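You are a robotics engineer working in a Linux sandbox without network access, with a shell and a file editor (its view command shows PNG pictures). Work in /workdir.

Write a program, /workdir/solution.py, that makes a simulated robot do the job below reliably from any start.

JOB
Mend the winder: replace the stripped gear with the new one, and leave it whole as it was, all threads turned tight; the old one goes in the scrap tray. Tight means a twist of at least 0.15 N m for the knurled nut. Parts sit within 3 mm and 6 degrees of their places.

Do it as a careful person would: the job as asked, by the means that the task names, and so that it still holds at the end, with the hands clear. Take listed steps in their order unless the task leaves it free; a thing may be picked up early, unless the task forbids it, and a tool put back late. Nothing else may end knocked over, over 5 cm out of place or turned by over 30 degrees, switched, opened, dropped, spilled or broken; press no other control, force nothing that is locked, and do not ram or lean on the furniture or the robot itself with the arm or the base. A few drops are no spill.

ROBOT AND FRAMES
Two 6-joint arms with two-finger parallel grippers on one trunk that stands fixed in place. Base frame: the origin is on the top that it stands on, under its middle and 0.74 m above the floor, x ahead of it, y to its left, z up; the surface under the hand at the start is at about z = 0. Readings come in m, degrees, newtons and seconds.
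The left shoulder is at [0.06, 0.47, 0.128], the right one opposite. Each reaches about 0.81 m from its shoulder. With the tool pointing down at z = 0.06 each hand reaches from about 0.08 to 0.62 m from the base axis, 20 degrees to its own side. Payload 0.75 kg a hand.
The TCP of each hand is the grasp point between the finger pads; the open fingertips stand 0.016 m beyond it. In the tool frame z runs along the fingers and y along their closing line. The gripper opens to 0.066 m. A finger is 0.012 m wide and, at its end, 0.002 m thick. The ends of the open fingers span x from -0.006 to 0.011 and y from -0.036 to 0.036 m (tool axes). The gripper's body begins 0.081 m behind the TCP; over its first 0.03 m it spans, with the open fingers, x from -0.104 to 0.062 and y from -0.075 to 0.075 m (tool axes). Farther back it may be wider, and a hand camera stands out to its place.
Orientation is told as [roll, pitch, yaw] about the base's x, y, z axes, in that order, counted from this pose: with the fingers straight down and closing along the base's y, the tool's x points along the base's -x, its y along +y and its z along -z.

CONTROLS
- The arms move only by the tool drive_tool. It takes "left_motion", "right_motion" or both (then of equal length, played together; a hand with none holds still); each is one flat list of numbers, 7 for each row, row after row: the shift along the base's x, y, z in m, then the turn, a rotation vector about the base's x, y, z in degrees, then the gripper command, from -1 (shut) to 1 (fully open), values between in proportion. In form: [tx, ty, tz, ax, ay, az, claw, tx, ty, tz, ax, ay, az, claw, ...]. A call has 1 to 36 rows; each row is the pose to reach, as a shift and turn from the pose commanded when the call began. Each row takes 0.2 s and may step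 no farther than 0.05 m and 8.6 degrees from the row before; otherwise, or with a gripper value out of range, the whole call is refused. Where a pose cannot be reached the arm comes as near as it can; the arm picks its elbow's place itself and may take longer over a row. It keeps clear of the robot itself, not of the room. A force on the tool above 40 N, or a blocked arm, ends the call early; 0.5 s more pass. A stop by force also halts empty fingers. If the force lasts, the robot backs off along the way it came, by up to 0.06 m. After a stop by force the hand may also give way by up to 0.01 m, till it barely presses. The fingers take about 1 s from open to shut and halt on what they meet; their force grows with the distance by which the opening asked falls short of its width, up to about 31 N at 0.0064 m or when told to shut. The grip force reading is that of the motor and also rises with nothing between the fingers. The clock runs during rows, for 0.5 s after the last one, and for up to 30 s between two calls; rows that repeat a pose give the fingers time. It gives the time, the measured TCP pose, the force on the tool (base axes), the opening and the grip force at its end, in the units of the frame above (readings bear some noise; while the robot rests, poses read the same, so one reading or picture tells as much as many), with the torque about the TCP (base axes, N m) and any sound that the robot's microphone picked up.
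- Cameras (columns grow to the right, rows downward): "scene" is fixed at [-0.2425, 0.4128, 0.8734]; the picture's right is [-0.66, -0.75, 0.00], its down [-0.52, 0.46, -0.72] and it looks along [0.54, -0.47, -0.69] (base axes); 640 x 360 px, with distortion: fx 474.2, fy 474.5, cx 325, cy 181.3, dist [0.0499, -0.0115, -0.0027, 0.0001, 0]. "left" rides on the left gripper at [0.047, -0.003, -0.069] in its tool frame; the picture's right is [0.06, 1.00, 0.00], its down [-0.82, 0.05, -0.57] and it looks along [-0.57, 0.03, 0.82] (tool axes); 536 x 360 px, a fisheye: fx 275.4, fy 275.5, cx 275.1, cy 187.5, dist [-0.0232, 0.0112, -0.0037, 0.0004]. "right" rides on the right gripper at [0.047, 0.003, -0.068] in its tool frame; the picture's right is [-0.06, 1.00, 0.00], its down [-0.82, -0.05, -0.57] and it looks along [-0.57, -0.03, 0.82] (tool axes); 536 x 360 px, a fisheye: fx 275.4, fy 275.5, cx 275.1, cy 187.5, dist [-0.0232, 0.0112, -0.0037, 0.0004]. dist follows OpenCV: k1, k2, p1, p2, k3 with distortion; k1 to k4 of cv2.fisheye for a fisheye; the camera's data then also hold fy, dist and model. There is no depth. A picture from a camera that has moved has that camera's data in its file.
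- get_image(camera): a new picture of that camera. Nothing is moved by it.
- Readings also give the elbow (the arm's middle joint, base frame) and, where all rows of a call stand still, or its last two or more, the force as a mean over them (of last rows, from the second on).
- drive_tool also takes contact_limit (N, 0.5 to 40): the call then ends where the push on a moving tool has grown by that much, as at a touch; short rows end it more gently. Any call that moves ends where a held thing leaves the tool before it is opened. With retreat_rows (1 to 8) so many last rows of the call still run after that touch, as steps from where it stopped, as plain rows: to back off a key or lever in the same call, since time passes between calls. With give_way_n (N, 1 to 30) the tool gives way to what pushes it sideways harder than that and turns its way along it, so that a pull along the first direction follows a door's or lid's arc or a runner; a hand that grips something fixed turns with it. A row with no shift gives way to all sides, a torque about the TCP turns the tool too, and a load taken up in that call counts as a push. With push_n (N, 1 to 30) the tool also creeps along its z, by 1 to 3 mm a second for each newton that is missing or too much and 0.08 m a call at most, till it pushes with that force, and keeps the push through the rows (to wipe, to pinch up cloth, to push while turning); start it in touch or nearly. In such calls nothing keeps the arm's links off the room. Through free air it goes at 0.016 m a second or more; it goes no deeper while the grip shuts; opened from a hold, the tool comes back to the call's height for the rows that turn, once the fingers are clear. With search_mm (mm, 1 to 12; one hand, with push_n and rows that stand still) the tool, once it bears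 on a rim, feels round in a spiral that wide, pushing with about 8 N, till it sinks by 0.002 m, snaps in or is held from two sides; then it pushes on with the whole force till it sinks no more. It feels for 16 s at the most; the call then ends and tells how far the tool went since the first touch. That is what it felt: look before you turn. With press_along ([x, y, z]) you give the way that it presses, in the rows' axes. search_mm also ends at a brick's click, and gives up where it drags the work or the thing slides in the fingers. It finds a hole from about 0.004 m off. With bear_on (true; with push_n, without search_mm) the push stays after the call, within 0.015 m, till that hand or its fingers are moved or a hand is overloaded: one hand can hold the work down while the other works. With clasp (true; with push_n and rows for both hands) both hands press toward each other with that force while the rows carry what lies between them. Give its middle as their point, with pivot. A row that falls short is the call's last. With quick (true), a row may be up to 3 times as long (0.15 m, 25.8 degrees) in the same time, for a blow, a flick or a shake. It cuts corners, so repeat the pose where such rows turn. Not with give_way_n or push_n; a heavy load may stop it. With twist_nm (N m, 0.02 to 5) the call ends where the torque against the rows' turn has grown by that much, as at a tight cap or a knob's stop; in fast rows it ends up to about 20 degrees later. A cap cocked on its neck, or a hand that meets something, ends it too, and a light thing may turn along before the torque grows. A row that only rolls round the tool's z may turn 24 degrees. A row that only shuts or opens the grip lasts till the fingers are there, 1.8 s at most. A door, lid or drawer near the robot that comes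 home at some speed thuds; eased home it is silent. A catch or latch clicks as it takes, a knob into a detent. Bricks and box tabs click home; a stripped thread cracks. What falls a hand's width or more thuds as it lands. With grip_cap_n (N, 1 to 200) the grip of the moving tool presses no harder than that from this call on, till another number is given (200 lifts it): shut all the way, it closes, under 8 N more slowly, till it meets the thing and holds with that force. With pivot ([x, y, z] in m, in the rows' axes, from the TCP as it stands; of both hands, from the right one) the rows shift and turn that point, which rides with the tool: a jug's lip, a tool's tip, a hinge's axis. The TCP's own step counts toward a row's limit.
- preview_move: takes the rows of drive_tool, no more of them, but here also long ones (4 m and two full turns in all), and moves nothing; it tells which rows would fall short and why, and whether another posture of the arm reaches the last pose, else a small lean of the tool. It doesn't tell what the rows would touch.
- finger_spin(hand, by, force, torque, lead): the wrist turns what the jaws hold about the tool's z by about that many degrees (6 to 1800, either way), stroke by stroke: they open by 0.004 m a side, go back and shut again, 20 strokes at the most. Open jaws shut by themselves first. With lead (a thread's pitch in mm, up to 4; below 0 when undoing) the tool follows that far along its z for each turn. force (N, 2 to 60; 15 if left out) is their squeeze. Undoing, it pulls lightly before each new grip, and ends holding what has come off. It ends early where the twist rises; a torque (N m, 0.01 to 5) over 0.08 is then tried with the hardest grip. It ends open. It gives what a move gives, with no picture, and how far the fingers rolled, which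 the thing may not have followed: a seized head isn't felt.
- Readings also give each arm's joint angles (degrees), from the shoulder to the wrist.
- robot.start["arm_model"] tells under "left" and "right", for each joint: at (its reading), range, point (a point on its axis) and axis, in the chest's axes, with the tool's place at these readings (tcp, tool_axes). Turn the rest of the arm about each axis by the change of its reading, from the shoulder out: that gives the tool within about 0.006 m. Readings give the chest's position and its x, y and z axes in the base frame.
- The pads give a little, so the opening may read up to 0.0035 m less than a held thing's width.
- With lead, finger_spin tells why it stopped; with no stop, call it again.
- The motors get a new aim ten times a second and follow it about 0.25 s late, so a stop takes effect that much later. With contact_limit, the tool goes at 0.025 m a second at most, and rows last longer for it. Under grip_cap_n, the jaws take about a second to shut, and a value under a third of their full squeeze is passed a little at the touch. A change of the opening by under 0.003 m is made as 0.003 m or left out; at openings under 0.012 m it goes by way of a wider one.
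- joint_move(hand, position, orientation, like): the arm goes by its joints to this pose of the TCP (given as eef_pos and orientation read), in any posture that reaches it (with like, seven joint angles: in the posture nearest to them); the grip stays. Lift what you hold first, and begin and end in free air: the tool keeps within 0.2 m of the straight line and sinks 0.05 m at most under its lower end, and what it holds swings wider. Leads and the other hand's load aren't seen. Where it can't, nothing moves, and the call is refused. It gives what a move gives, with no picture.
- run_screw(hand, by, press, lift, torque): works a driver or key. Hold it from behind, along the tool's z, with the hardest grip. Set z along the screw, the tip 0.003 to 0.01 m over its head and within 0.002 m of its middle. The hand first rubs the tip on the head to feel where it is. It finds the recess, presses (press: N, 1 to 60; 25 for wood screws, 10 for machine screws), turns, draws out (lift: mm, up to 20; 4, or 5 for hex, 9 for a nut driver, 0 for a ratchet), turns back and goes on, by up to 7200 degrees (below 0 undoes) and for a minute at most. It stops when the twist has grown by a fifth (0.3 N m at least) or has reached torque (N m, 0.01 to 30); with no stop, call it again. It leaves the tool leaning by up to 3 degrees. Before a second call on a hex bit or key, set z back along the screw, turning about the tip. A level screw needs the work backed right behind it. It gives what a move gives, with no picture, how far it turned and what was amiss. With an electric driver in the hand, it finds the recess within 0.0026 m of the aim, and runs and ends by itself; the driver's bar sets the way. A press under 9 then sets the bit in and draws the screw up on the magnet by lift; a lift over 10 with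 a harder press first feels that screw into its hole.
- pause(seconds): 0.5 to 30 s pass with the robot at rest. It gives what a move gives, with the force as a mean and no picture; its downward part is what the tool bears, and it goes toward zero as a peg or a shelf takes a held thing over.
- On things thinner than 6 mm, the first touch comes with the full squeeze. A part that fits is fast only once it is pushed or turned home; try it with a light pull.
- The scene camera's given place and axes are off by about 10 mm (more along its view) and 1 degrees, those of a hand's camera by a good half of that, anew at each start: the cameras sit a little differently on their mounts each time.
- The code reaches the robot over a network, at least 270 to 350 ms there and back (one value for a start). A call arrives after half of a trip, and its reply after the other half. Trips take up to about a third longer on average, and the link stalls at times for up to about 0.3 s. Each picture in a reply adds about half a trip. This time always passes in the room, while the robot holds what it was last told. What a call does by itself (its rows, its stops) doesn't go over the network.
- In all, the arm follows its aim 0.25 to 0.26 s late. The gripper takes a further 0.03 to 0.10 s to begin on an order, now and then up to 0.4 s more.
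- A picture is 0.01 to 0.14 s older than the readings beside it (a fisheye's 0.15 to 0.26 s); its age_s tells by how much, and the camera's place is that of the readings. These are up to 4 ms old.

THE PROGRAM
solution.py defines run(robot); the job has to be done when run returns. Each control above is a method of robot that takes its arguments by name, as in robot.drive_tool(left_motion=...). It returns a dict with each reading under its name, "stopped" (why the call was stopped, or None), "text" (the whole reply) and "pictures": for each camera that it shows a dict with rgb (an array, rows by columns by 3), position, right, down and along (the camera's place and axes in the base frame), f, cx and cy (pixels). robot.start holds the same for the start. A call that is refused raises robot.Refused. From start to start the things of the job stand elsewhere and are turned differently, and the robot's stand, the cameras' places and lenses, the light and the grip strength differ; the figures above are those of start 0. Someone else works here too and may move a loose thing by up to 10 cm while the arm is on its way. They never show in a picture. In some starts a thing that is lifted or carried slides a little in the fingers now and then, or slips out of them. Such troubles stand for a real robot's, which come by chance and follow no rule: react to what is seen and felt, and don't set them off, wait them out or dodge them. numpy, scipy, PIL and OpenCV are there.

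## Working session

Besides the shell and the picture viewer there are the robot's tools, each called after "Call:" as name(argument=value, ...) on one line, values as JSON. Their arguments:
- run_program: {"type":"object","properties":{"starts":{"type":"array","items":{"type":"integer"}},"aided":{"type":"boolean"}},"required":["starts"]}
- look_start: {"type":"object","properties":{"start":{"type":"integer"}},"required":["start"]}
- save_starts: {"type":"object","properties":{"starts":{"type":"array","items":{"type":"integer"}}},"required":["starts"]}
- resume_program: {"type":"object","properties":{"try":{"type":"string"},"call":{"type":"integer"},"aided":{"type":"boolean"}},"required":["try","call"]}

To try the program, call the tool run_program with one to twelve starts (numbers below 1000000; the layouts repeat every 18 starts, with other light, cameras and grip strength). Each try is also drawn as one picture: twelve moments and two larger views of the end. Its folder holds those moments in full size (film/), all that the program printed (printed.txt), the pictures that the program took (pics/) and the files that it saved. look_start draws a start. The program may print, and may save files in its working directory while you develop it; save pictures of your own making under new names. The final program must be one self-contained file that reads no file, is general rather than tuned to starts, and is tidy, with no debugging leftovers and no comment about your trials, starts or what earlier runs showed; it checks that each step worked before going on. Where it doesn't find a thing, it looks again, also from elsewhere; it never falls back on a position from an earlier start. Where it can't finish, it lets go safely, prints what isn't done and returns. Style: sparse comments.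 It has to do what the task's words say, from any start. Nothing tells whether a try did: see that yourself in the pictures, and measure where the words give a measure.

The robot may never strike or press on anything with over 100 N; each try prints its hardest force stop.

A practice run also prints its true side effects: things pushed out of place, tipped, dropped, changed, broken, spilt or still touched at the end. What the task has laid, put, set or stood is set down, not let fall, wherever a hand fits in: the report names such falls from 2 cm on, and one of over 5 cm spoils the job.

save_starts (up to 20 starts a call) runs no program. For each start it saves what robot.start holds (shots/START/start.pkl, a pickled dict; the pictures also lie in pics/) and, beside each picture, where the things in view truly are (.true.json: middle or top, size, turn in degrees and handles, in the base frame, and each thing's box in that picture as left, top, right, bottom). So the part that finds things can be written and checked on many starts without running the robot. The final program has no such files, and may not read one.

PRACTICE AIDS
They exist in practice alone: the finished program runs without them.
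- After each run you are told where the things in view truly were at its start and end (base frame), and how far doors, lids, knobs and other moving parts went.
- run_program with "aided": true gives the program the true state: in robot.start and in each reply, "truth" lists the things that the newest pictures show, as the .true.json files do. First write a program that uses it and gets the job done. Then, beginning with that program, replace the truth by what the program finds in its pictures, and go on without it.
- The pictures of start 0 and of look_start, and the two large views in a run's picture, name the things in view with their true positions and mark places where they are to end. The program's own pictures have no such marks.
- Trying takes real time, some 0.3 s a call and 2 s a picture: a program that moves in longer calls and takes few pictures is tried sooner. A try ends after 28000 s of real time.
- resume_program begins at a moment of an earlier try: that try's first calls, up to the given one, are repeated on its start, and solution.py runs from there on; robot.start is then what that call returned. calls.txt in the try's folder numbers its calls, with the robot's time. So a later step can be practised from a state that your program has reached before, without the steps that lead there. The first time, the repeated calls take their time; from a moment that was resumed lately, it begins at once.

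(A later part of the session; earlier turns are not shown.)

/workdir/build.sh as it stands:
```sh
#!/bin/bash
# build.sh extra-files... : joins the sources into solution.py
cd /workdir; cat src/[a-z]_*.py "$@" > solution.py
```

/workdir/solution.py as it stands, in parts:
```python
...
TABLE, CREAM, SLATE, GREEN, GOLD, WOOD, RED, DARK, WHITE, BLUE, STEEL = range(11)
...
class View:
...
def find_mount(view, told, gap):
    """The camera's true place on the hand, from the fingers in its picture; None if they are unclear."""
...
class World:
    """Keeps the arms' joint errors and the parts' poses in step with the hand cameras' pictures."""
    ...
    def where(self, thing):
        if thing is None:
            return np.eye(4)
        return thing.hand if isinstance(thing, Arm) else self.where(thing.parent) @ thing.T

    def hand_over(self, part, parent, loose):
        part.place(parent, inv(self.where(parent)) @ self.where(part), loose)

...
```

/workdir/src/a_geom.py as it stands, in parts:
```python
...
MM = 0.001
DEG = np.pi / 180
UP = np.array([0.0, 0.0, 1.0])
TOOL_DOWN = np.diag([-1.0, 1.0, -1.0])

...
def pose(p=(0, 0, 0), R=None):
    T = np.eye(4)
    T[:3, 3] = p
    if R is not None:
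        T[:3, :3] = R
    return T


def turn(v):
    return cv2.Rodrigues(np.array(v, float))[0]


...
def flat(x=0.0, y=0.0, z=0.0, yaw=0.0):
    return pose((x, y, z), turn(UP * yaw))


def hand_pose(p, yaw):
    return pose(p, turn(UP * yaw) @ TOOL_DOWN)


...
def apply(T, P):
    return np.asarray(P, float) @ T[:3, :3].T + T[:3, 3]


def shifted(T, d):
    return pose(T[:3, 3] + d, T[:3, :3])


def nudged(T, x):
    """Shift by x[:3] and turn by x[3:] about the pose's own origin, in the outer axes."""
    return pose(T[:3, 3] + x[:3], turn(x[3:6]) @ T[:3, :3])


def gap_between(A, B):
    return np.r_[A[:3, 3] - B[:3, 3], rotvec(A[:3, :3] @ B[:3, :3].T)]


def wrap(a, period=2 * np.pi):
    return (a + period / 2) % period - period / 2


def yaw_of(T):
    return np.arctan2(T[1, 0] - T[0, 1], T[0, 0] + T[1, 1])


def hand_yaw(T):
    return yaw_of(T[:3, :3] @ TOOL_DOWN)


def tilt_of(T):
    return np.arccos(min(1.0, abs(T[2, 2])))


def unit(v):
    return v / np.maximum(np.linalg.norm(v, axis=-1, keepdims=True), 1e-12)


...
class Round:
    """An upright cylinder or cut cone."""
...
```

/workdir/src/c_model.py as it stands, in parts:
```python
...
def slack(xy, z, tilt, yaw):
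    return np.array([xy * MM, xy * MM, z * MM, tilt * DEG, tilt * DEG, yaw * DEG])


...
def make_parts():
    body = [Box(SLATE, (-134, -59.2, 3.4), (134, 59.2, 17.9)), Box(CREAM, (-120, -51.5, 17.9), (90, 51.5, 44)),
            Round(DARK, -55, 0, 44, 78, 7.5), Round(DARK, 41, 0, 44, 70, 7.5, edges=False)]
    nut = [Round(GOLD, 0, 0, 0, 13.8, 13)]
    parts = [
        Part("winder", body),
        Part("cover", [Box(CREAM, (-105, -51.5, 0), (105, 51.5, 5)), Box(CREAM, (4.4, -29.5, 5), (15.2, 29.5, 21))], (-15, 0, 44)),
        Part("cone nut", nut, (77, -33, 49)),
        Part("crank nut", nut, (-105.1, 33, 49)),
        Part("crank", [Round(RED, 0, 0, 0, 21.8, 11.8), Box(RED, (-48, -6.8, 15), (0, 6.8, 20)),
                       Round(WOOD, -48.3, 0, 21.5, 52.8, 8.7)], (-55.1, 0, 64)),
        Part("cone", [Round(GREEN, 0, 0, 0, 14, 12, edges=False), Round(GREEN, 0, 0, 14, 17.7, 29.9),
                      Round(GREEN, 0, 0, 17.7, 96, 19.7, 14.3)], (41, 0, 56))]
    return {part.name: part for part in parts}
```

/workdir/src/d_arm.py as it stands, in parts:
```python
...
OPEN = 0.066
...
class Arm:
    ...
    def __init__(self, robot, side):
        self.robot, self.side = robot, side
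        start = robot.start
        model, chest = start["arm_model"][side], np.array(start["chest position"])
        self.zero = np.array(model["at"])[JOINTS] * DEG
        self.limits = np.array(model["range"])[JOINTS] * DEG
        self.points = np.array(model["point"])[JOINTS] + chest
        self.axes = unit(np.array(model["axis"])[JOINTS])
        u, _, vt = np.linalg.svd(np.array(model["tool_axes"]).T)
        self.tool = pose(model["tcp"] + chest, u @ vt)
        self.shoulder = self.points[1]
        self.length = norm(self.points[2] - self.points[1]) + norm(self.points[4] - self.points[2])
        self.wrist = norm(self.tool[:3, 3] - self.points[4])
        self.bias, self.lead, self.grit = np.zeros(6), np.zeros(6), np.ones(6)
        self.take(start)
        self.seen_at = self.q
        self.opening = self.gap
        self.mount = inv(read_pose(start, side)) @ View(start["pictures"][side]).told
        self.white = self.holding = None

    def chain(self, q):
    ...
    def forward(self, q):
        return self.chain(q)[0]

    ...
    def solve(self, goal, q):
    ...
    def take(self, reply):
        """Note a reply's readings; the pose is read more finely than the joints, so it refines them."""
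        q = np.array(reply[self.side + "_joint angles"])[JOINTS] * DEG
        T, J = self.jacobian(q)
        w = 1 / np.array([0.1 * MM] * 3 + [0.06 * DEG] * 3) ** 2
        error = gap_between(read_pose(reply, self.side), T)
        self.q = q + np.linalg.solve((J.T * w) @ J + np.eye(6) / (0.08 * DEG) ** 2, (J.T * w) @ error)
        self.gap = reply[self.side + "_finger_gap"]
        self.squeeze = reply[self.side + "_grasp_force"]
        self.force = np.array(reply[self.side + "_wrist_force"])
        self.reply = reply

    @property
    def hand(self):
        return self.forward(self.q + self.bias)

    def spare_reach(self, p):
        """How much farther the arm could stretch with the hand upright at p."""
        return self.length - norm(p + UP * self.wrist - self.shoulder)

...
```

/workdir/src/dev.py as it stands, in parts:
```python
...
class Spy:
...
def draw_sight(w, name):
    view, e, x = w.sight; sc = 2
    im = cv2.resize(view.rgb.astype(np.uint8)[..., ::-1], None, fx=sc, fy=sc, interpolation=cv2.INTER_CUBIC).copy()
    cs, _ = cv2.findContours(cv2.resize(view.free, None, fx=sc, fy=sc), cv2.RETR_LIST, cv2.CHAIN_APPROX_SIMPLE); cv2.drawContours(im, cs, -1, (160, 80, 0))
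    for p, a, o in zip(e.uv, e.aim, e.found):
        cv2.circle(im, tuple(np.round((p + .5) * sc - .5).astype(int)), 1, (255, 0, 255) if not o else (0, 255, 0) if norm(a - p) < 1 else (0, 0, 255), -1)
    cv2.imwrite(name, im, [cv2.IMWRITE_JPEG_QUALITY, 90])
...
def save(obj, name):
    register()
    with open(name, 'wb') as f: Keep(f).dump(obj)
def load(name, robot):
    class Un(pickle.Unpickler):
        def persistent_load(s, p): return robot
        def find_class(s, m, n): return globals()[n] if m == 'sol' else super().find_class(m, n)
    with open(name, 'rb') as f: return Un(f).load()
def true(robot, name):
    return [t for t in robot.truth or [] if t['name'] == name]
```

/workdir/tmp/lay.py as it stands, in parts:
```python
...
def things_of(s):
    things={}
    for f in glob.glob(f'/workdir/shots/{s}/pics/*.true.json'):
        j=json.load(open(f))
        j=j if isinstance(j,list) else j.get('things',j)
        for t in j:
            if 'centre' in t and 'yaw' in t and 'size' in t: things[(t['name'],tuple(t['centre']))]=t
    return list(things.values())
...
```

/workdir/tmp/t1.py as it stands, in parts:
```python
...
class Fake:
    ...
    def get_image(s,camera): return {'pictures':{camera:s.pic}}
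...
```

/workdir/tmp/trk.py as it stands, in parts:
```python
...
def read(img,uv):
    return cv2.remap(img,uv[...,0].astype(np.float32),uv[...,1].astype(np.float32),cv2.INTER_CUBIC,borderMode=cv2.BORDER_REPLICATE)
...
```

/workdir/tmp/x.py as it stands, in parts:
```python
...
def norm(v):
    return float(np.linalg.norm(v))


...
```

View /workdir/tmp/lay.png

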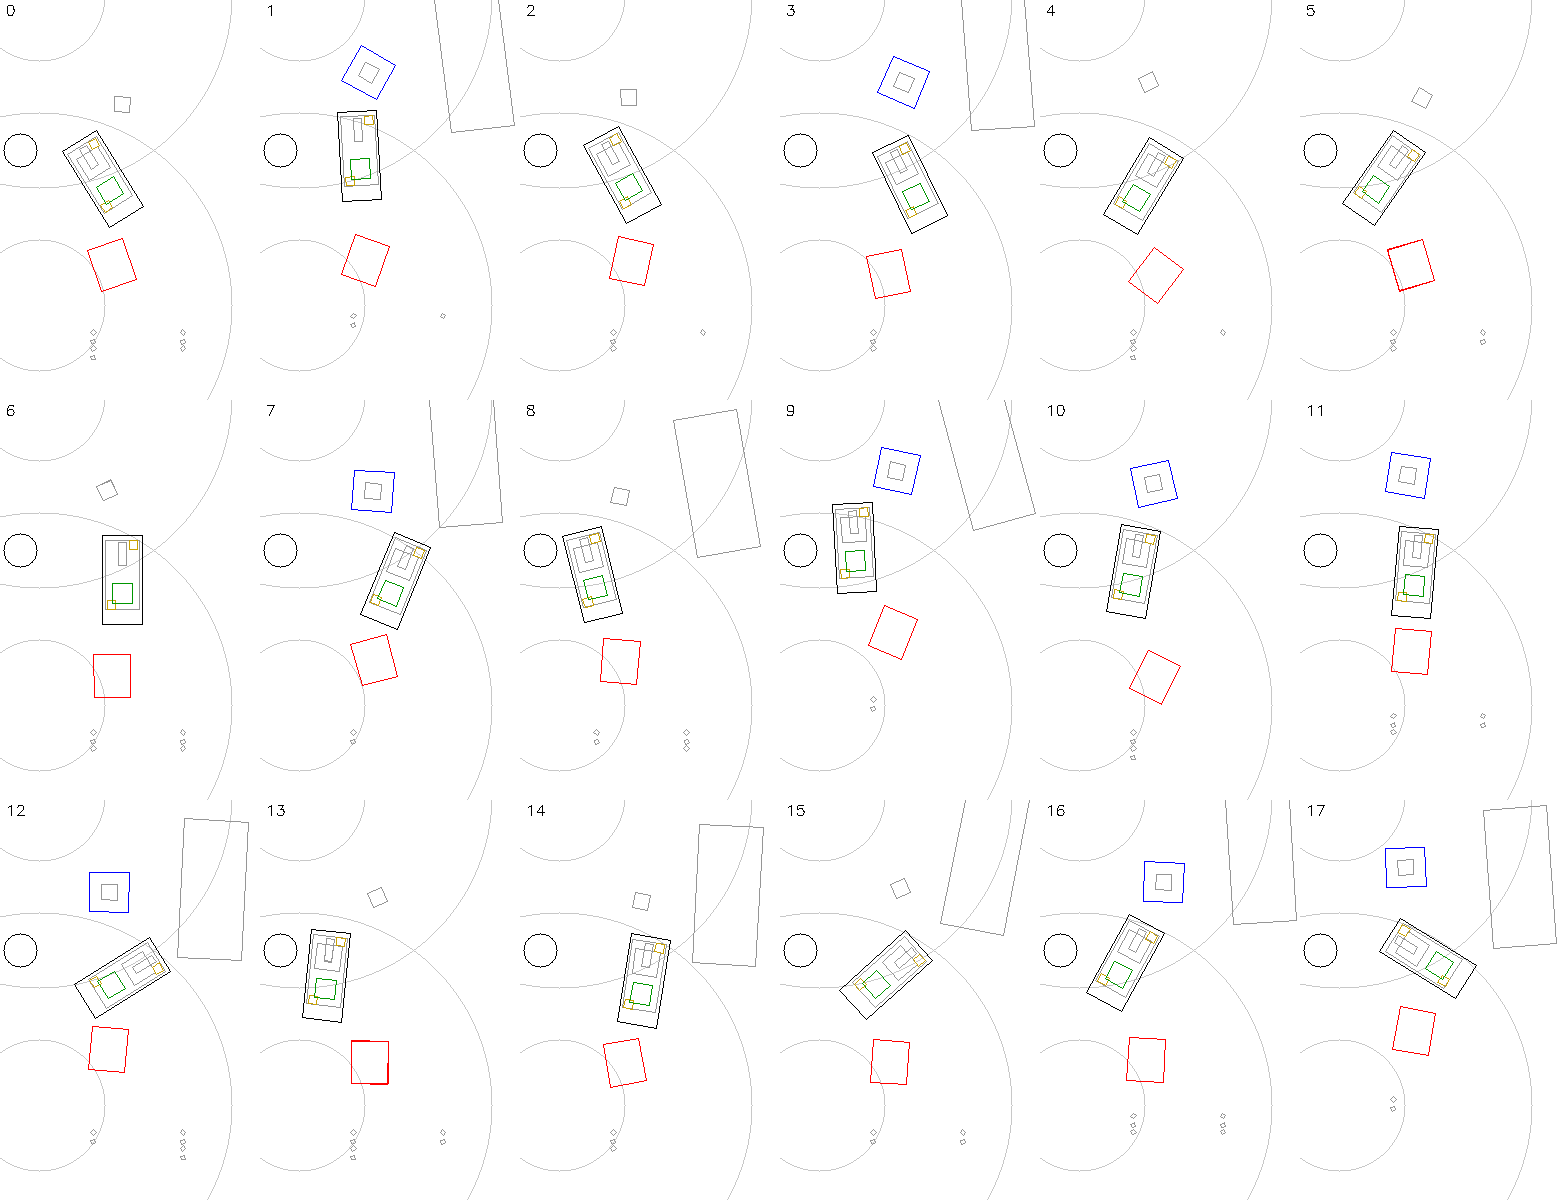

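```bash
cd /workdir && python3 - <<'E'
import pickle,numpy as np,sys
sys.path.insert(0,'tmp')
from lay import things_of
s=pickle.load(open('shots/10/start.pkl','rb'))
m=s['arm_model']['right']
print(m['range']); print(m['axis']); print(m['point']); print(m['tcp'],m['at'])
for k in range(18):
    w=[t for t in things_of(k)+things_of(k+18) if t['name']=='yarn winder']
    if not w: continue
    w=w[0];a=np.radians(w['yaw']);R=np.array([[np.cos(a),-np.sin(a)],[np.sin(a),np.cos(a)]])
    o=[]
    for n,p in (('cranknut',(-105,33)),('crank',(-55,0)),('idler',(3,0)),('cone',(41,0)),('conenut',(77,-33))):
        P=np.array(w['centre'][:2])+R@p/1000
        o.append('%s R%.3f L%.3f'%(n,np.linalg.norm(P-[.06,-.47]),np.linalg.norm(P-[.06,.47])))
    print(k,w['yaw'],*o)
E
```

```text
[[-175.0, 175.0], [-104.0, 70.0], [0.0, 0.0], [2.0, 178.0], [-175.0, 175.0], [-105.0, 126.0], [-175.0, 175.0]]
[[0.0, 0.0, 1.0], [-0.097, 0.9953, 0.0], [0.0, 0.0, 0.0], [-0.097, 0.9953, 0.0], [0.9872, 0.0962, 0.127], [-0.0968, 0.9953, -0.0018], [-0.0159, -0.0033, -0.9999]]
[[0.06, -0.47, -0.048], [0.06, -0.47, 0.0], [0.06, -0.47, 0.0], [0.0082, -0.475, 0.3014], [0.2057, -0.4558, 0.3268], [0.3044, -0.4462, 0.3395], [0.3027, -0.4465, 0.2348]]
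[0.3013, -0.4468, 0.1398] [5.57, -21.02, 0.0, 103.73, -0.1, 98.22, 5.52]
0 -58.0 cranknut R0.515 L0.480 crank R0.458 L0.536 idler R0.426 L0.593 cone R0.407 L0.630 conenut R0.362 L0.672
1 -87.0 cranknut R0.597 L0.434 crank R0.538 L0.467 idler R0.485 L0.522 cone R0.451 L0.559 conenut R0.404 L0.586
2 -61.0 cranknut R0.529 L0.469 crank R0.471 L0.524 idler R0.436 L0.581 cone R0.415 L0.619 conenut R0.369 L0.660
3 -64.0 cranknut R0.540 L0.531 crank R0.484 L0.581 idler R0.455 L0.639 cone R0.439 L0.677 conenut R0.396 L0.714
4 -121.0 cranknut R0.513 L0.577 crank R0.463 L0.577 idler R0.405 L0.613 cone R0.368 L0.639 conenut R0.335 L0.641
5 -125.0 cranknut R0.503 L0.536 crank R0.461 L0.536 idler R0.405 L0.573 cone R0.368 L0.599 conenut R0.347 L0.602
6 -90.0 cranknut R0.562 L0.536 crank R0.502 L0.563 idler R0.452 L0.616 cone R0.421 L0.651 conenut R0.373 L0.673
7 -112.0 cranknut R0.585 L0.600 crank R0.529 L0.600 idler R0.473 L0.637 cone R0.436 L0.662 conenut R0.393 L0.665
8 -76.0 cranknut R0.516 L0.448 crank R0.457 L0.499 idler R0.405 L0.557 cone R0.372 L0.595 conenut R0.324 L0.634
9 -87.0 cranknut R0.599 L0.381 crank R0.542 L0.421 idler R0.486 L0.478 cone R0.449 L0.515 conenut R0.406 L0.547
10 -100.0 cranknut R0.546 L0.487 crank R0.491 L0.511 idler R0.434 L0.562 cone R0.397 L0.596 conenut R0.355 L0.616
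11 -95.0 cranknut R0.572 L0.513 crank R0.513 L0.536 idler R0.459 L0.587 cone R0.425 L0.621 conenut R0.378 L0.640
12 -148.0 cranknut R0.546 L0.637 crank R0.510 L0.604 idler R0.457 L0.610 cone R0.423 L0.616 conenut R0.408 L0.592
13 -96.0 cranknut R0.509 L0.464 crank R0.455 L0.501 idler R0.397 L0.557 cone R0.360 L0.594 conenut R0.321 L0.622
14 -99.0 cranknut R0.563 L0.555 crank R0.504 L0.573 idler R0.451 L0.621 cone R0.417 L0.653 conenut R0.370 L0.669
15 -138.0 cranknut R0.532 L0.585 crank R0.493 L0.565 idler R0.439 L0.584 cone R0.403 L0.599 conenut R0.386 L0.587
16 -119.0 cranknut R0.552 L0.485 crank R0.507 L0.489 idler R0.450 L0.530 cone R0.412 L0.558 conenut R0.386 L0.565
17 -32.0 cranknut R0.563 L0.456 crank R0.522 L0.516 idler R0.518 L0.566 cone R0.519 L0.599 conenut R0.490 L0.647
```

```bash
cd /workdir && python3 - <<'E'
s=open('src/d_arm.py').read()
head=s[:s.index('    def spare_reach')]
head=head.replace("self.bias, self.lead, self.grit = np.zeros(6), np.zeros(6), np.ones(6)","self.bias, self.lead, self.slop = np.zeros(6), np.zeros(6), np.zeros((2, 6))")
head=head.replace("""        self.reply = reply
""","""        self.torque = np.array(reply[self.side + "_ft_torque"])
        self.reply = reply
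""")
tail='''    def wrist_at(self, T):
        return T[:3, 3] - self.wrist * T[:3, 2]

    def spare_reach(self, T):
        return self.length - norm(self.wrist_at(T) - self.shoulder)

    def within_reach(self, T, margin):
        out = self.wrist_at(T) - self.shoulder
        most = np.sqrt((self.length - margin) ** 2 - out[2] ** 2)
        return shifted(T, out * LEVEL * min(0, most / norm(out[:2]) - 1))

    def posture(self, goal):
        """True joint angles for a pose with the hand about upright, the wrist's roll wrapped into its range."""
        out = goal[:2, 3] - self.shoulder[:2]
        bearing = np.arctan2(out[1], out[0])
        return self.solve(goal, np.array([bearing, 0.2, 1.4, 0, 1.5, wrap(bearing - hand_yaw(goal))]))

    def friction(self, q):
        """How far each joint trails its command while it moves; the shoulder's share grows with its load."""
        out = norm((self.chain(q)[1][4] - self.shoulder)[:2])
        return np.array([0.2, 0.1 + 1.2 * out, 0.45, 0.2, 0.15, 0.28]) * DEG

    def send(self, commands, opening=None, **options):
        """Drive through joint commands, a row for each or more where one would be too long."""
        self.opening = self.opening if opening is None else opening
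        claw = float(np.clip(2 * self.opening / OPEN - 1, -1, 1))
        poses = [self.forward(self.q + self.lead)]
        for command in commands:
            last = poses[-1]
            d = gap_between(self.forward(command), last)
            n = int(np.ceil(max(norm(d[:3]) / 0.048, norm(d[3:]) / (8.4 * DEG), 1e-6)))
            poses += [nudged(last, d * k / n) for k in range(1, n + 1)]
        while len(poses) > 1:
            rows = []
            for T in poses[1:37]:
                d = gap_between(T, poses[0])
                if norm(d[3:]) > 170 * DEG:
                    break
                rows.append([round(float(v), 5) for v in (*d[:3], *d[3:] / DEG, claw)])
            self.take(self.robot.drive_tool(**{self.side + "_motion": sum(rows, [])}, **options))
            poses = poses[len(rows):]
            if self.reply["stopped"]:
                break
        self.lead = np.zeros(6) if self.reply["stopped"] or "push_n" in options else commands[-1] - self.q
        return not self.reply["stopped"]

    def run(self, path, free=True, **options):
        """Take the joints through a path of readings, with their commands set ahead by the friction."""
        start = q = self.q
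        lead, way, commands = self.lead, np.zeros(6, int), []
        for goal in path:
            going = np.abs(goal - q) > 0.025 * DEG
            way = np.where(going, np.sign(goal - q), way).astype(int)
            lead = np.where(going, way * (self.friction(goal) + self.slop[way.clip(0), range(6)]), lead)
            q = np.where(going, goal, q)
            commands.append(q + lead)
        if not self.send(commands, **options):
            return False
        if free:
            far = np.abs(np.array(path) - start).max(0) > 4 * DEG
            self.lead[far] = lead[far]
            self.slop[way.clip(0), range(6)] += np.where(far, 0, 0.7 * way * (q - self.q))
            self.slop = self.slop.clip(-self.friction(q), self.friction(q) + 0.1 * DEG)
        return True

    def move(self, *goals, pace=0.035, **options):
        """Along straight lines through the goals."""
        path, T, q = [], self.hand, self.q + self.bias
        for goal in goals:
            d = gap_between(goal, T)
            n = int(np.ceil(max(norm(d[:3]) / pace, norm(d[3:]) / (7.5 * DEG), 1e-6)))
            for k in range(1, n + 1):
                q = self.solve(self.within_reach(nudged(T, d * k / n), 0.001), q)
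                path.append(q - self.bias)
            T = goal
        return self.run(path + path[-1:] * (len(path) > 3), **options)

    def travel(self, goal, height, pace=0.04, **options):
        """Up to the given height, across, and down to the goal."""
        here = self.hand
        start, end = (self.within_reach(shifted(T, UP * max(0, height - T[2, 3])), 0.012) for T in (here, goal))
        sweep = (self.posture(end) - self.q - self.bias) @ [1, 0, 0, 0, 0, -1]
        sweep += wrap(hand_yaw(end) - hand_yaw(start) - sweep)
        d = gap_between(nudged(end, np.r_[0, 0, 0, UP * -sweep]), start)
        between = [nudged(nudged(start, d * t), np.r_[0, 0, 0, UP * sweep * t]) for t in (1 / 3, 2 / 3) if abs(sweep) > 2]
        goals = [start] * (norm(gap_between(start, here)) > 0.004) + between + [end]
        return self.move(*goals, *[goal] * (norm(gap_between(goal, end)) > 1e-4), pace=pace, **options)

    def by_wrist(self, goal, point, level=0.0):
        """The goal, tipped a little about a point of the hand so that the stiff big joints need not turn back."""
        pivot, wrist = apply(goal, point), self.wrist_at(self.hand)
        stem = self.wrist_at(goal) - pivot
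        if norm((wrist - pivot - stem) * LEVEL) > 3 * MM:
            return goal
        new = (wrist - pivot) * LEVEL
        new[2] = np.sqrt(stem @ stem - new @ new)
        R = turn(np.cross(unit(stem), unit(new)))
        rise = wrist[2] - pivot[2] - new[2]
        return pose(pivot + R @ (goal[:3, 3] - pivot) + UP * rise * (abs(rise) < level), R @ goal[:3, :3])

    def glide(self, goal, point=ORIGIN, pace=0.008, **options):
        return self.move(self.by_wrist(goal, point), pace=pace, **options)

    def settle(self, goal, point=ORIGIN, close=0.5 * MM, level=1.8 * MM, tries=4):
        """Edge up to a nearby pose until the given point of the hand is close enough."""
        for left in range(tries, -1, -1):
            miss, twist = apply(goal, point) - apply(self.hand, point), gap_between(goal, self.hand)[3:]
            if norm(miss[:2]) < close and abs(miss[2]) < level and norm(twist * [1, 1, 2.5]) < 1.3 * DEG:
                return True
            if left:
                self.move(self.by_wrist(goal, point, level), pace=0.008)
        return False

    def jaws(self, opening, **options):
        return self.send([self.q + self.lead], opening, **options)

    def relax(self, **options):
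        return self.send([self.q] * 2, **options)

    def spin(self, **options):
        self.take(self.robot.finger_spin(hand=self.side, **options))
        self.lead, self.opening = np.zeros(6), self.gap
        return self.reply["text"]
'''
open('src/d_arm.py','w').write(head+tail)
s=open('src/a_geom.py').read()
s=s.replace("TOOL_DOWN =","LEVEL = np.array([1.0, 1.0, 0.0])\nORIGIN = np.zeros(3)\nTOOL_DOWN =",1)
open('src/a_geom.py','w').write(s)
s=open('src/c_model.py').read()
s=s.replace("Round(GREEN, 0, 0, 17.7, 96, 19.7, 14.3)","Round(GREEN, 0, 0, 17.7, 94, 19.9, 14.0)").replace("Round(DARK, -55, 0, 44, 78, 7.5), Round(DARK, 41, 0, 44, 70, 7.5, edges=False)","Round(DARK, -55, 0, 44, 78, 5, edges=False), Round(DARK, 41, 0, 44, 70, 5, edges=False)")
open('src/c_model.py','w').write(s)
E
cat > src/exp1.py <<'E'
def show(a, tag=''):
    print('  %s t=%.0f n=%d hand %s yaw %.1f tilt %.1f F %s gap %.1f sq %.0f lead %s' % (tag, a.robot.clock, a.robot.n, a.hand[:3, 3] / MM, hand_yaw(a.hand) / DEG, tilt_of(a.hand) / DEG, a.force, a.gap / MM, a.squeeze, a.lead / DEG))
def look(w, a, **k):
    T = a.hand
    r = w.look(a, **k)
    print('look n=%d' % a.robot.n, gap_between(a.hand, T) / U, 'W', w.winder.T[:2, 3] / MM, '%.1f' % (yaw_of(w.winder.T) / DEG), r)
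    draw_sight(w, 's%03d.jpg' % a.robot.n); w.sight = None; save(w, 'c%03d.pkl' % a.robot.n)
def tr(robot, *names):
    for n in names:
        for t in true(robot, n): print('    true', n, t['centre'], t['yaw'], t['tilt'], t['foot_top_z'])
def at(w, x, y, z, yaw): return hand_pose(apply(w.winder.T, np.array([x, y, z]) * MM), yaw_of(w.winder.T) + yaw * DEG)
def settle(a, T, point=ORIGIN, **k):
    for _ in range(5):
        e = gap_between(T, a.hand) / U; e[:3] = (apply(T, point) - apply(a.hand, point)) / MM; print('    miss', e, 'lead', a.lead / DEG)
        if a.settle(T, point, tries=0): break
        a.settle(T, point, tries=1)
def resume(robot, path):
    w = load(path, robot); return w
def lower(a, T, steps=4, d=4):
    """down to T, and on in steps until it bears"""
    for k in range(steps):
        G = shifted(T, -UP * k * d * MM)
        a.glide(G, free=False); show(a, 'down miss %.1f' % ((a.hand[2, 3] - G[2, 3]) / MM))
        if a.hand[2, 3] - G[2, 3] > 2.5 * MM: break
    a.relax(); show(a, 'relaxed')
E
cat > src/run1.py <<'E'
def run(robot):
    robot = Spy(robot); w = World(robot); a = w.right; P = w.parts
    t = true(robot, 'yarn winder')[0]; w.winder.T = flat(*t['centre'][:2], 0, t['yaw'] * DEG)
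    w.doubt[20:, 20:] = np.diag([1 * MM, 1 * MM, 1 * DEG]) ** 2
    try:
        a.travel(at(w, 10, 0, 210, 180), 0.24); show(a)
        a.mount = find_mount(View(robot.get_image(camera='right')['pictures']['right']), a.mount, a.gap)
        look(w, a, wide=True)
        a.move(at(w, 41, 0, 175, 180)); show(a); look(w, a)
        a.move(at(w, 41, 0, 140, 180), opening=0.05); show(a); look(w, a)
        a.glide(at(w, 41, 0, 125, 180)); settle(a, at(w, 41, 0, 125, 180))
        a.jaws(0); show(a, 'shut'); look(w, a)
        w.hand_over(P['cone'], a, slack(1, 1, 1.5, 0))
        a.glide(at(w, 41, 0, 155, 180), free=False); show(a, 'pulled')
        spot = hand_pose((0.42, -0.46, 0.069 + 0.012), -30 * DEG)
        a.travel(spot, 0.18); show(a); look(w, a, parts=[P['cone']]); tr(robot, 'winding cone')
        a.send([a.q + a.lead] * 2, push_n=4); show(a, 'push_n')
        a.relax(); show(a, 'relaxed')
        a.jaws(0.066); show(a); del P['cone']
        a.move(shifted(spot, UP * 0.05)); look(w, a); tr(robot, 'winding cone')
        for T in (at(w, 41, 0, 110, 110), at(w, -30, 0, 130, 180)):
            a.travel(T, 0.15); look(w, a)
        a.move(at(w, -55, 0, 105, 180), opening=0.045); look(w, a)
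        a.glide(at(w, -55, 0, 83, 180)); settle(a, at(w, -55, 0, 83, 180))
        a.jaws(0); show(a, 'shut'); look(w, a)
        w.hand_over(P['crank'], a, slack(1, 1, 1.5, 2))
        for z in (90, 98, 110):
            a.glide(at(w, -55, 0, z, 180), free=False); show(a, 'pull %d' % z)
        look(w, a); tr(robot, 'winder crank', 'yarn winder', 'crank gear')
        a.move(at(w, -55, 0, 150, 180)); look(w, a); tr(robot, 'winder crank')
        spot = hand_pose((0.45, -0.36, 0.019 + 0.012), -20 * DEG)
        a.travel(spot, 0.15); show(a); look(w, a, parts=[P['crank']]); tr(robot, 'winder crank')
        a.move(shifted(spot, -UP * 0.025), pace=0.003, free=False, contact_limit=4); show(a, 'contact')
        a.relax(); show(a, 'relaxed')
        a.jaws(0.045); del P['crank']; show(a); robot.pause(seconds=1)
        a.move(shifted(spot, UP * 0.05)); look(w, a); tr(robot, 'winder crank')
        for T in (at(w, -55, 0, 110, 180), at(w, -55, 0, 100, 110)):
            a.travel(T, 0.15); look(w, a)
        a.travel(at(w, 77, -33, 90, 180), 0.11, opening=0.042); look(w, a)
        a.glide(at(w, 77, -33, 67, 180)); look(w, a); settle(a, at(w, 77, -33, 67, 180)); look(w, a)
        a.jaws(0); show(a, 'shut'); look(w, a)
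        a.spin(by=-360, lead=-1.0, force=30); show(a, 'spun'); look(w, a); tr(robot, 'knurled nut', 'yarn winder')
        save(w, 'end.pkl')
    finally:
        save(robot.log, 'log.pkl')
E
./build.sh src/dev.py src/exp1.py src/run1.py; python3 -c "import runpy;runpy.run_path('solution.py')"
```

```text
(no output)
```

Call:
run_program(starts=[10], aided=true)

```text
start 10: the program ran to its end; ended at 128 s after 64 calls; force stops 0; side effects: none; picture: runs/009_start10/film.png
truly, at the start (base frame, m): yarn winder middle [0.223, -0.065, 0.058], turned -100.0 degrees; crank gear middle [0.232, -0.01, 0.048], turned -100.0 degrees; new gear middle [0.284, 0.201, 0.017], turned -78.0 degrees; gear cover middle [0.225, -0.05, 0.055], turned -100.0 degrees; knurled nut middle [0.273, 0.033, 0.056], turned -100.0 degrees; knurled nut middle [0.177, -0.135, 0.056], turned -100.0 degrees; winder crank middle [0.236, 0.012, 0.089], turned -100.0 degrees; winding cone middle [0.216, -0.105, 0.103], turned -100.0 degrees; scrap tray inside top [0.288, -0.386, 0.004], turned -117.0 degrees; scrap tray middle [0.288, -0.386, 0.018], turned -117.0 degrees; yellow plug middle [0.222, -0.553, 0.006], turned -130.0 degrees; yellow plug lead middle [0.354, -0.567, 0.002]; yellow plug middle [0.222, -0.581, 0.006], turned 109.0 degrees; white plug middle [0.222, -0.601, 0.006], turned 129.0 degrees; white plug lead middle [0.354, -0.615, 0.002]; white plug middle [0.222, -0.629, 0.006], turned 104.0 degrees
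truly, at the end (base frame, m): yarn winder middle [0.223, -0.065, 0.058], turned -100.0 degrees; crank gear middle [0.233, -0.01, 0.048], turned -100.0 degrees; spindle gear middle [0.216, -0.105, 0.044], turned -100.0 degrees; new gear middle [0.284, 0.201, 0.017], turned -78.0 degrees; gear cover middle [0.225, -0.05, 0.055], turned -100.0 degrees; knurled nut middle [0.273, 0.033, 0.056], turned -100.0 degrees; knurled nut middle [0.177, -0.135, 0.057], turned -98.0 degrees; winder crank middle [0.485, -0.367, 0.021], turned 166.0 degrees; winding cone middle [0.429, -0.452, 0.047], turned 149.0 degrees; scrap tray middle [0.288, -0.386, 0.018], turned -117.0 degrees; blue spares tray middle [0.284, 0.201, 0.007], turned -78.0 degrees; winder leaflet middle [0.583, 0.107, 0.133], turned -100.0 degrees
yaw -19.2 tilt 1.2 F [-0.3  1.5  0.1] gap 22.7 sq 33 lead [ 0.    0.   -0.01 -0.14 -0.87  0.4 ]
   t=61 n=43 hand [ 447.68 -360.6    22.92] yaw -19.3 tilt 1.1 F [ 1.   0.3 -0.5] gap 44.8 sq 0 lead [-0.01  0.02 -0.03 -0.3  -0.84  0.38]
look n=46 [0. 0. 0. 0. 0. 0.] W [222.93 -64.83] -100.2 {}
    true winder crank [0.485, -0.367, 0.021] 166.0 19 [-0.015, 0.056]
look n=48 [ 0.14  0.1  -0.46 -0.02  0.19  0.07] W [222.91 -64.85] -100.2 {'cover': (69, 71), 'crank nut': (42, 42)}
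look n=50 [-0.89  0.85 -0.1  -0.15  0.17 -0.01] W [222.91 -64.98] -100.0 {'winder': (129, 133), 'cover': (157, 178), 'cone nut': (29, 38), 'crank nut': (28, 29)}
look n=52 [ 2.24 -2.7  -1.01  0.14 -0.29 -0.27] W [222.65 -65.36] -100.5 {'winder': (149, 178), 'cover': (159, 178), 'cone nut': (56, 66), 'crank nut': (45, 65)}
look n=54 [-0.36 -0.49  0.35 -0.08 -0.03  0.02] W [222.64 -65.41] -100.5 {'winder': (151, 179), 'cover': (144, 173), 'cone nut': (54, 64), 'crank nut': (22, 23)}
    miss [ 2.59 -0.19  0.92 -0.83 -1.79  2.09] lead [ 1.27  0.96 -0.01 -2.36 -0.06  0.27]
    miss [ 2.87  0.14  1.13 -0.36 -1.3   1.13] lead [ 0.83  0.96 -0.29 -2.07  0.18 -0.  ]
    miss [ 2.76  0.14  0.98 -0.42 -1.69  1.1 ] lead [ 1.07  0.92 -0.22 -1.83 -0.51 -0.19]
    miss [ 2.72  0.08  1.07 -0.27 -1.51  1.42] lead [ 0.95  0.86 -0.35 -2.26  0.11  0.23]
    miss [ 2.57  0.13  1.04 -0.37 -1.7   1.3 ] lead [ 1.09  0.88 -0.37 -1.58 -0.63 -0.75]
look n=60 [-0.05  0.22  0.12  0.05  0.   -0.03] W [222.64 -65.43] -100.5 {'winder': (146, 172), 'cover': (145, 171), 'cone nut': (50, 65), 'crank nut': (40, 47)}
  shut t=88 n=61 hand [ 176.95 -133.39   70.1 ] yaw 78.2 tilt 1.8 F [ 1.2  1.2 -0.8] gap 24.8 sq 33 lead [ 1.36 -0.55 -0.43 -2.19 -0.12  0.64]
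look n=62 [-0.08 -0.18 -0.13 -0.04  0.02 -0.  ] W [222.65 -65.41] -100.5 {'winder': (85, 107), 'cover': (83, 106), 'cone nut': (29, 40), 'crank nut': (18, 24)}
   [63] finger_spin {'hand': 'right', 'by': -360, 'lead': -1.0, 'force': 30} ['clock: 127.0', 'fingers rolled: -360.0', 'strokes: 4']
  spun t=127 n=63 hand [ 176.06 -137.83   68.09] yaw 76.5 tilt 2.3 F [-0.8  0.3 -0.4] gap 38.8 sq 0 lead [0. 0. 0. 0. 0. 0.]
look n=64 [ 0.03  0.12 -0.19  0.05 -0.04  0.03] W [222.67 -65.41] -100.5 {'winder': (131, 164), 'cover': (143, 168), 'cone nut': (39, 66), 'crank nut': (42, 47)}
    true knurled nut [0.273, 0.033, 0.056] -100.0 0 [0.049, 0.063]
    true knurled nut [0.177, -0.135, 0.057] -98.0 0 [0.05, 0.064]
    true yarn winder [0.223, -0.065, 0.058] -100.0 0 [0.0, 0.117]
```

```bash
cd /workdir; cut -c1-230 runs/009_start10/printed.txt | head -50; ls runs/009_start10/*.jpg
```

```text
   t=3 n=1 hand [220.2  -76.02 210.  ] yaw 80.1 tilt 0.1 F [1.5 0.6 0.4] gap 66.1 sq 0 lead [ 0.2  -0.61  0.45 -0.32 -0.15 -0.28]
look n=3 [  3.28 -15.35   3.61  -2.03   2.63  -3.01] W [222.94 -64.93] -99.8 {'winder': (7, 7), 'cover': (78, 81), 'cone nut': (35, 44), 'crank nut': (62, 64), 'crank': (121, 148), 'cone': (108, 163)}
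   t=6 n=4 hand [ 217.25 -106.55  169.26] yaw 79.8 tilt 0.6 F [1.3 2.5 1. ] gap 66.1 sq 0 lead [ 0.57 -0.58  0.45 -0.53 -0.15 -0.24]
look n=5 [ 0.38 -0.03 -0.46 -0.01  0.03 -0.11] W [222.93 -64.93] -99.9 {'winder': (11, 11), 'cover': (194, 197), 'cone nut': (43, 49), 'crank nut': (64, 64), 'crank': (103, 145), 'cone': (124, 224)}
   t=8 n=6 hand [ 215.8  -104.63  139.57] yaw 80.1 tilt 0.2 F [-0.5  0.7  1.2] gap 50.0 sq 0 lead [ 0.33  0.41  0.45 -0.31 -0.15  0.09]
look n=7 [-0.22  0.18  0.27  0.06  0.07 -0.07] W [222.94 -64.93] -99.9 {'winder': (8, 8), 'cover': (155, 162), 'cone nut': (43, 52), 'crank nut': (62, 63), 'crank': (82, 134), 'cone': (102, 209)}
    miss [ 0.04 -0.1  -0.84  0.29  0.24 -0.08] lead [ 0.28  0.53  0.53 -0.26 -0.24 -0.23]
  shut t=12 n=9 hand [ 215.28 -105.19  124.77] yaw 80.5 tilt 0.3 F [0.8 0.6 4.6] gap 33.6 sq 33 lead [ 0.29  0.44  0.44 -0.46 -0.17  0.16]
look n=10 [ 0.04  0.09 -0.07  0.04  0.01 -0.03] W [222.93 -64.92] -99.9 {'winder': (8, 8), 'cover': (101, 110), 'cone nut': (43, 54), 'crank nut': (56, 58), 'crank': (51, 104), 'cone': (78, 141)}
   [11] drive_tool {} ['clock: 14.1', 'heard: pop']
  pulled t=14 n=11 hand [ 214.88 -105.89  154.35] yaw 80.3 tilt 0.6 F [ 1.1 -0.6 -1.7] gap 33.6 sq 33 lead [ 0.25 -0.67 -0.45 -0.42 -0.12  0.31]
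   t=19 n=12 hand [ 419.95 -459.68   82.83] yaw -30.7 tilt 0.5 F [-0.4 -0.2  0.7] gap 33.6 sq 33 lead [-0.2   0.46  0.5   0.63 -0.21  0.14]
look n=13 [ 0.23  0.06 -0.03  0.05 -0.35  0.  ] W [222.95 -64.87] -99.9 {'cone': (79, 147)}
    true winding cone [0.429, -0.451, 0.059] 149.0 2 [0.011, 0.107]
   [14] drive_tool {'push_n': 4} ['clock: 20.9']
  push_n t=21 n=14 hand [ 420.32 -459.76   78.83] yaw -30.7 tilt 0.4 F [0.3 0.5 0.2] gap 33.6 sq 33 lead [0. 0. 0. 0. 0. 0.]
  relaxed t=22 n=15 hand [ 420.1  -459.68   78.61] yaw -30.7 tilt 0.4 F [ 0.7 -1.3  1. ] gap 33.6 sq 33 lead [-0.03  0.01 -0.07  0.04  0.05 -0.03]
   t=24 n=16 hand [ 420.1  -459.53   78.31] yaw -30.7 tilt 0.6 F [0.6 0.  0.8] gap 66.1 sq 0 lead [-0.17 -0.02 -0.09  0.27  0.1  -0.31]
look n=18 [0. 0. 0. 0. 0. 0.] W [222.95 -64.87] -99.9 {}
    true winding cone [0.429, -0.452, 0.047] 149.0 0 [0.0, 0.094]
look n=20 [-0.56  1.29 -0.23 -0.99  0.41 -0.26] W [222.89 -65.03] -99.9 {'winder': (94, 97), 'cover': (148, 164), 'cone nut': (42, 49)}
look n=22 [-0.34 -0.28  0.61  0.32  0.22  0.11] W [222.92 -64.88] -100.0 {'cover': (128, 149), 'crank nut': (63, 63), 'crank': (104, 148)}
look n=24 [-0.74  0.4  -0.05  0.02  0.01 -0.05] W [222.92 -64.89] -100.1 {'cover': (64, 65), 'crank nut': (43, 44), 'crank': (90, 148)}
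    miss [ 1.4  -0.32  0.06 -0.78 -0.88 -0.25] lead [ 0.89  0.8   0.17 -0.86  0.25 -0.06]
    miss [ 1.7   0.22  2.59 -0.46 -1.02 -0.05] lead [ 0.88  0.54  0.11 -0.93 -0.09  0.61]
    miss [ 0.68 -1.49 -1.99 -0.56 -0.9   0.12] lead [ 0.89 -1.02  0.27 -0.86 -0.47  0.53]
    miss [ 0.23 -2.8  -0.05 -0.85 -0.86 -0.05] lead [ 0.91  0.66  0.41 -0.93  0.07  0.03]
    miss [ 1.2  -1.03  2.5  -0.09 -1.16  0.32] lead [ 0.88  0.36  0.43 -0.87  0.21  0.28]
  shut t=44 n=31 hand [232.75 -10.66  84.36] yaw 79.9 tilt 1.2 F [1.6 1.  0.3] gap 22.7 sq 33 lead [ 1.01 -1.07  0.44 -0.76 -0.4   0.16]
look n=32 [-0.01 -0.39  0.16 -0.02 -0.05 -0.06] W [222.95 -64.79] -100.1 {'cover': (50, 53), 'crank nut': (12, 13), 'crank': (49, 111)}
  pull 90 t=46 n=33 hand [232.85 -11.14  85.1 ] yaw 79.7 tilt 1.0 F [ 0.6  2.1 -3.3] gap 22.7 sq 33 lead [ 0.87 -1.67  0.42 -1.33 -0.12  0.82]
   [34] drive_tool {} ['clock: 47.2', 'heard: pop']
  pull 98 t=47 n=34 hand [233.77 -11.4   96.07] yaw 79.6 tilt 0.6 F [-0.4  0.3 -1.9] gap 22.7 sq 33 lead [ 0.88 -1.17 -0.19 -1.07  0.19  0.55]
  pull 110 t=49 n=35 hand [233.94 -10.74 107.61] yaw 79.5 tilt 0.6 F [-0.3  0.1 -2.4] gap 22.7 sq 33 lead [ 0.86 -1.42  0.13 -1.02 -0.03  0.44]
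look n=36 [ 0.2   0.26  0.19  0.04 -0.05 -0.07] W [222.94 -64.8 ] -100.2 {'cover': (60, 60), 'crank nut': (13, 13), 'crank': (45, 112)}
    true winder crank [0.238, 0.012, 0.113] -101.0 0 [0.087, 0.139]
    true yarn winder [0.223, -0.065, 0.058] -100.0 0 [0.0, 0.117]
    true crank gear [0.233, -0.01, 0.048] -100.0 0 [0.018, 0.078]
look n=38 [ 0.25 -0.18  0.01 -0.04 -0.01 -0.04] W [222.93 -64.82] -100.2 {'cover': (68, 68), 'crank': (45, 111)}
    true winder crank [0.238, 0.013, 0.154] -101.0 1 [0.128, 0.18]
   t=56 n=39 hand [ 453.98 -363.39   32.77] yaw -21.4 tilt 1.0 F [0.  0.5 0.2] gap 22.7 sq 34 lead [-0.42  0.59  0.37  0.62 -0.06  0.41]
look n=40 [-0.07  0.02 -0.    0.02  0.02 -0.02] W [222.93 -64.83] -100.2 {'crank': (57, 112)}
    true winder crank [0.482, -0.364, 0.036] 159.0 1 [0.009, 0.062]
   [41] STOPPED stopped in row 6 (right hand): the force on the tool changed by as much as was asked; the commanded pose now lies on the row's line, as far along as the tool got
  contact t=58 n=41 hand [ 450.91 -360.62   22.9 ] yaw -19.6 tilt 1.1 F [1.1 0.2 3.3] gap 22.7 sq 33 lead [0. 0. 0. 0. 0. 0.]
  relaxed t=60 n=42 hand [ 447.85 -361.13   22.91] yaw -19.2 tilt 1.2 F [-0.3  1.5  0.1] gap 22.7 sq 33 lead [ 0.    0.   -0.01 -0.14 -0.87  0.4 ]
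   t=61 n=43 hand [ 447.68 -360.6    22.92] yaw -19.3 tilt 1.1 F [ 1.   0.3 -0.5] gap 44.8 sq 0 lead [-0.01  0.02 -0.03 -0.3  -0.84  0.38]
look n=46 [0. 0. 0. 0. 0. 0.] W [222.93 -64.83] -100.2 {}
    true winder crank [0.485, -0.367, 0.021] 166.0 19 [-0.015, 0.056]
look n=48 [ 0.14  0.1  -0.46 -0.02  0.19  0.07] W [222.91 -64.85] -100.2 {'cover': (69, 71), 'crank nut': (42, 42)}
runs/009_start10/s003.jpg
runs/009_start10/s005.jpg
runs/009_start10/s007.jpg
runs/009_start10/s010.jpg
runs/009_start10/s013.jpg
runs/009_start10/s018.jpg
runs/009_start10/s020.jpg
runs/009_start10/s022.jpg
runs/009_start10/s024.jpg
runs/009_start10/s032.jpg
runs/009_start10/s036.jpg
runs/009_start10/s038.jpg
runs/009_start10/s040.jpg
runs/009_start10/s046.jpg
runs/009_start10/s048.jpg
runs/009_start10/s050.jpg
runs/009_start10/s052.jpg
runs/009_start10/s054.jpg
runs/009_start10/s060.jpg
runs/009_start10/s062.jpg
runs/009_start10/s064.jpg
```

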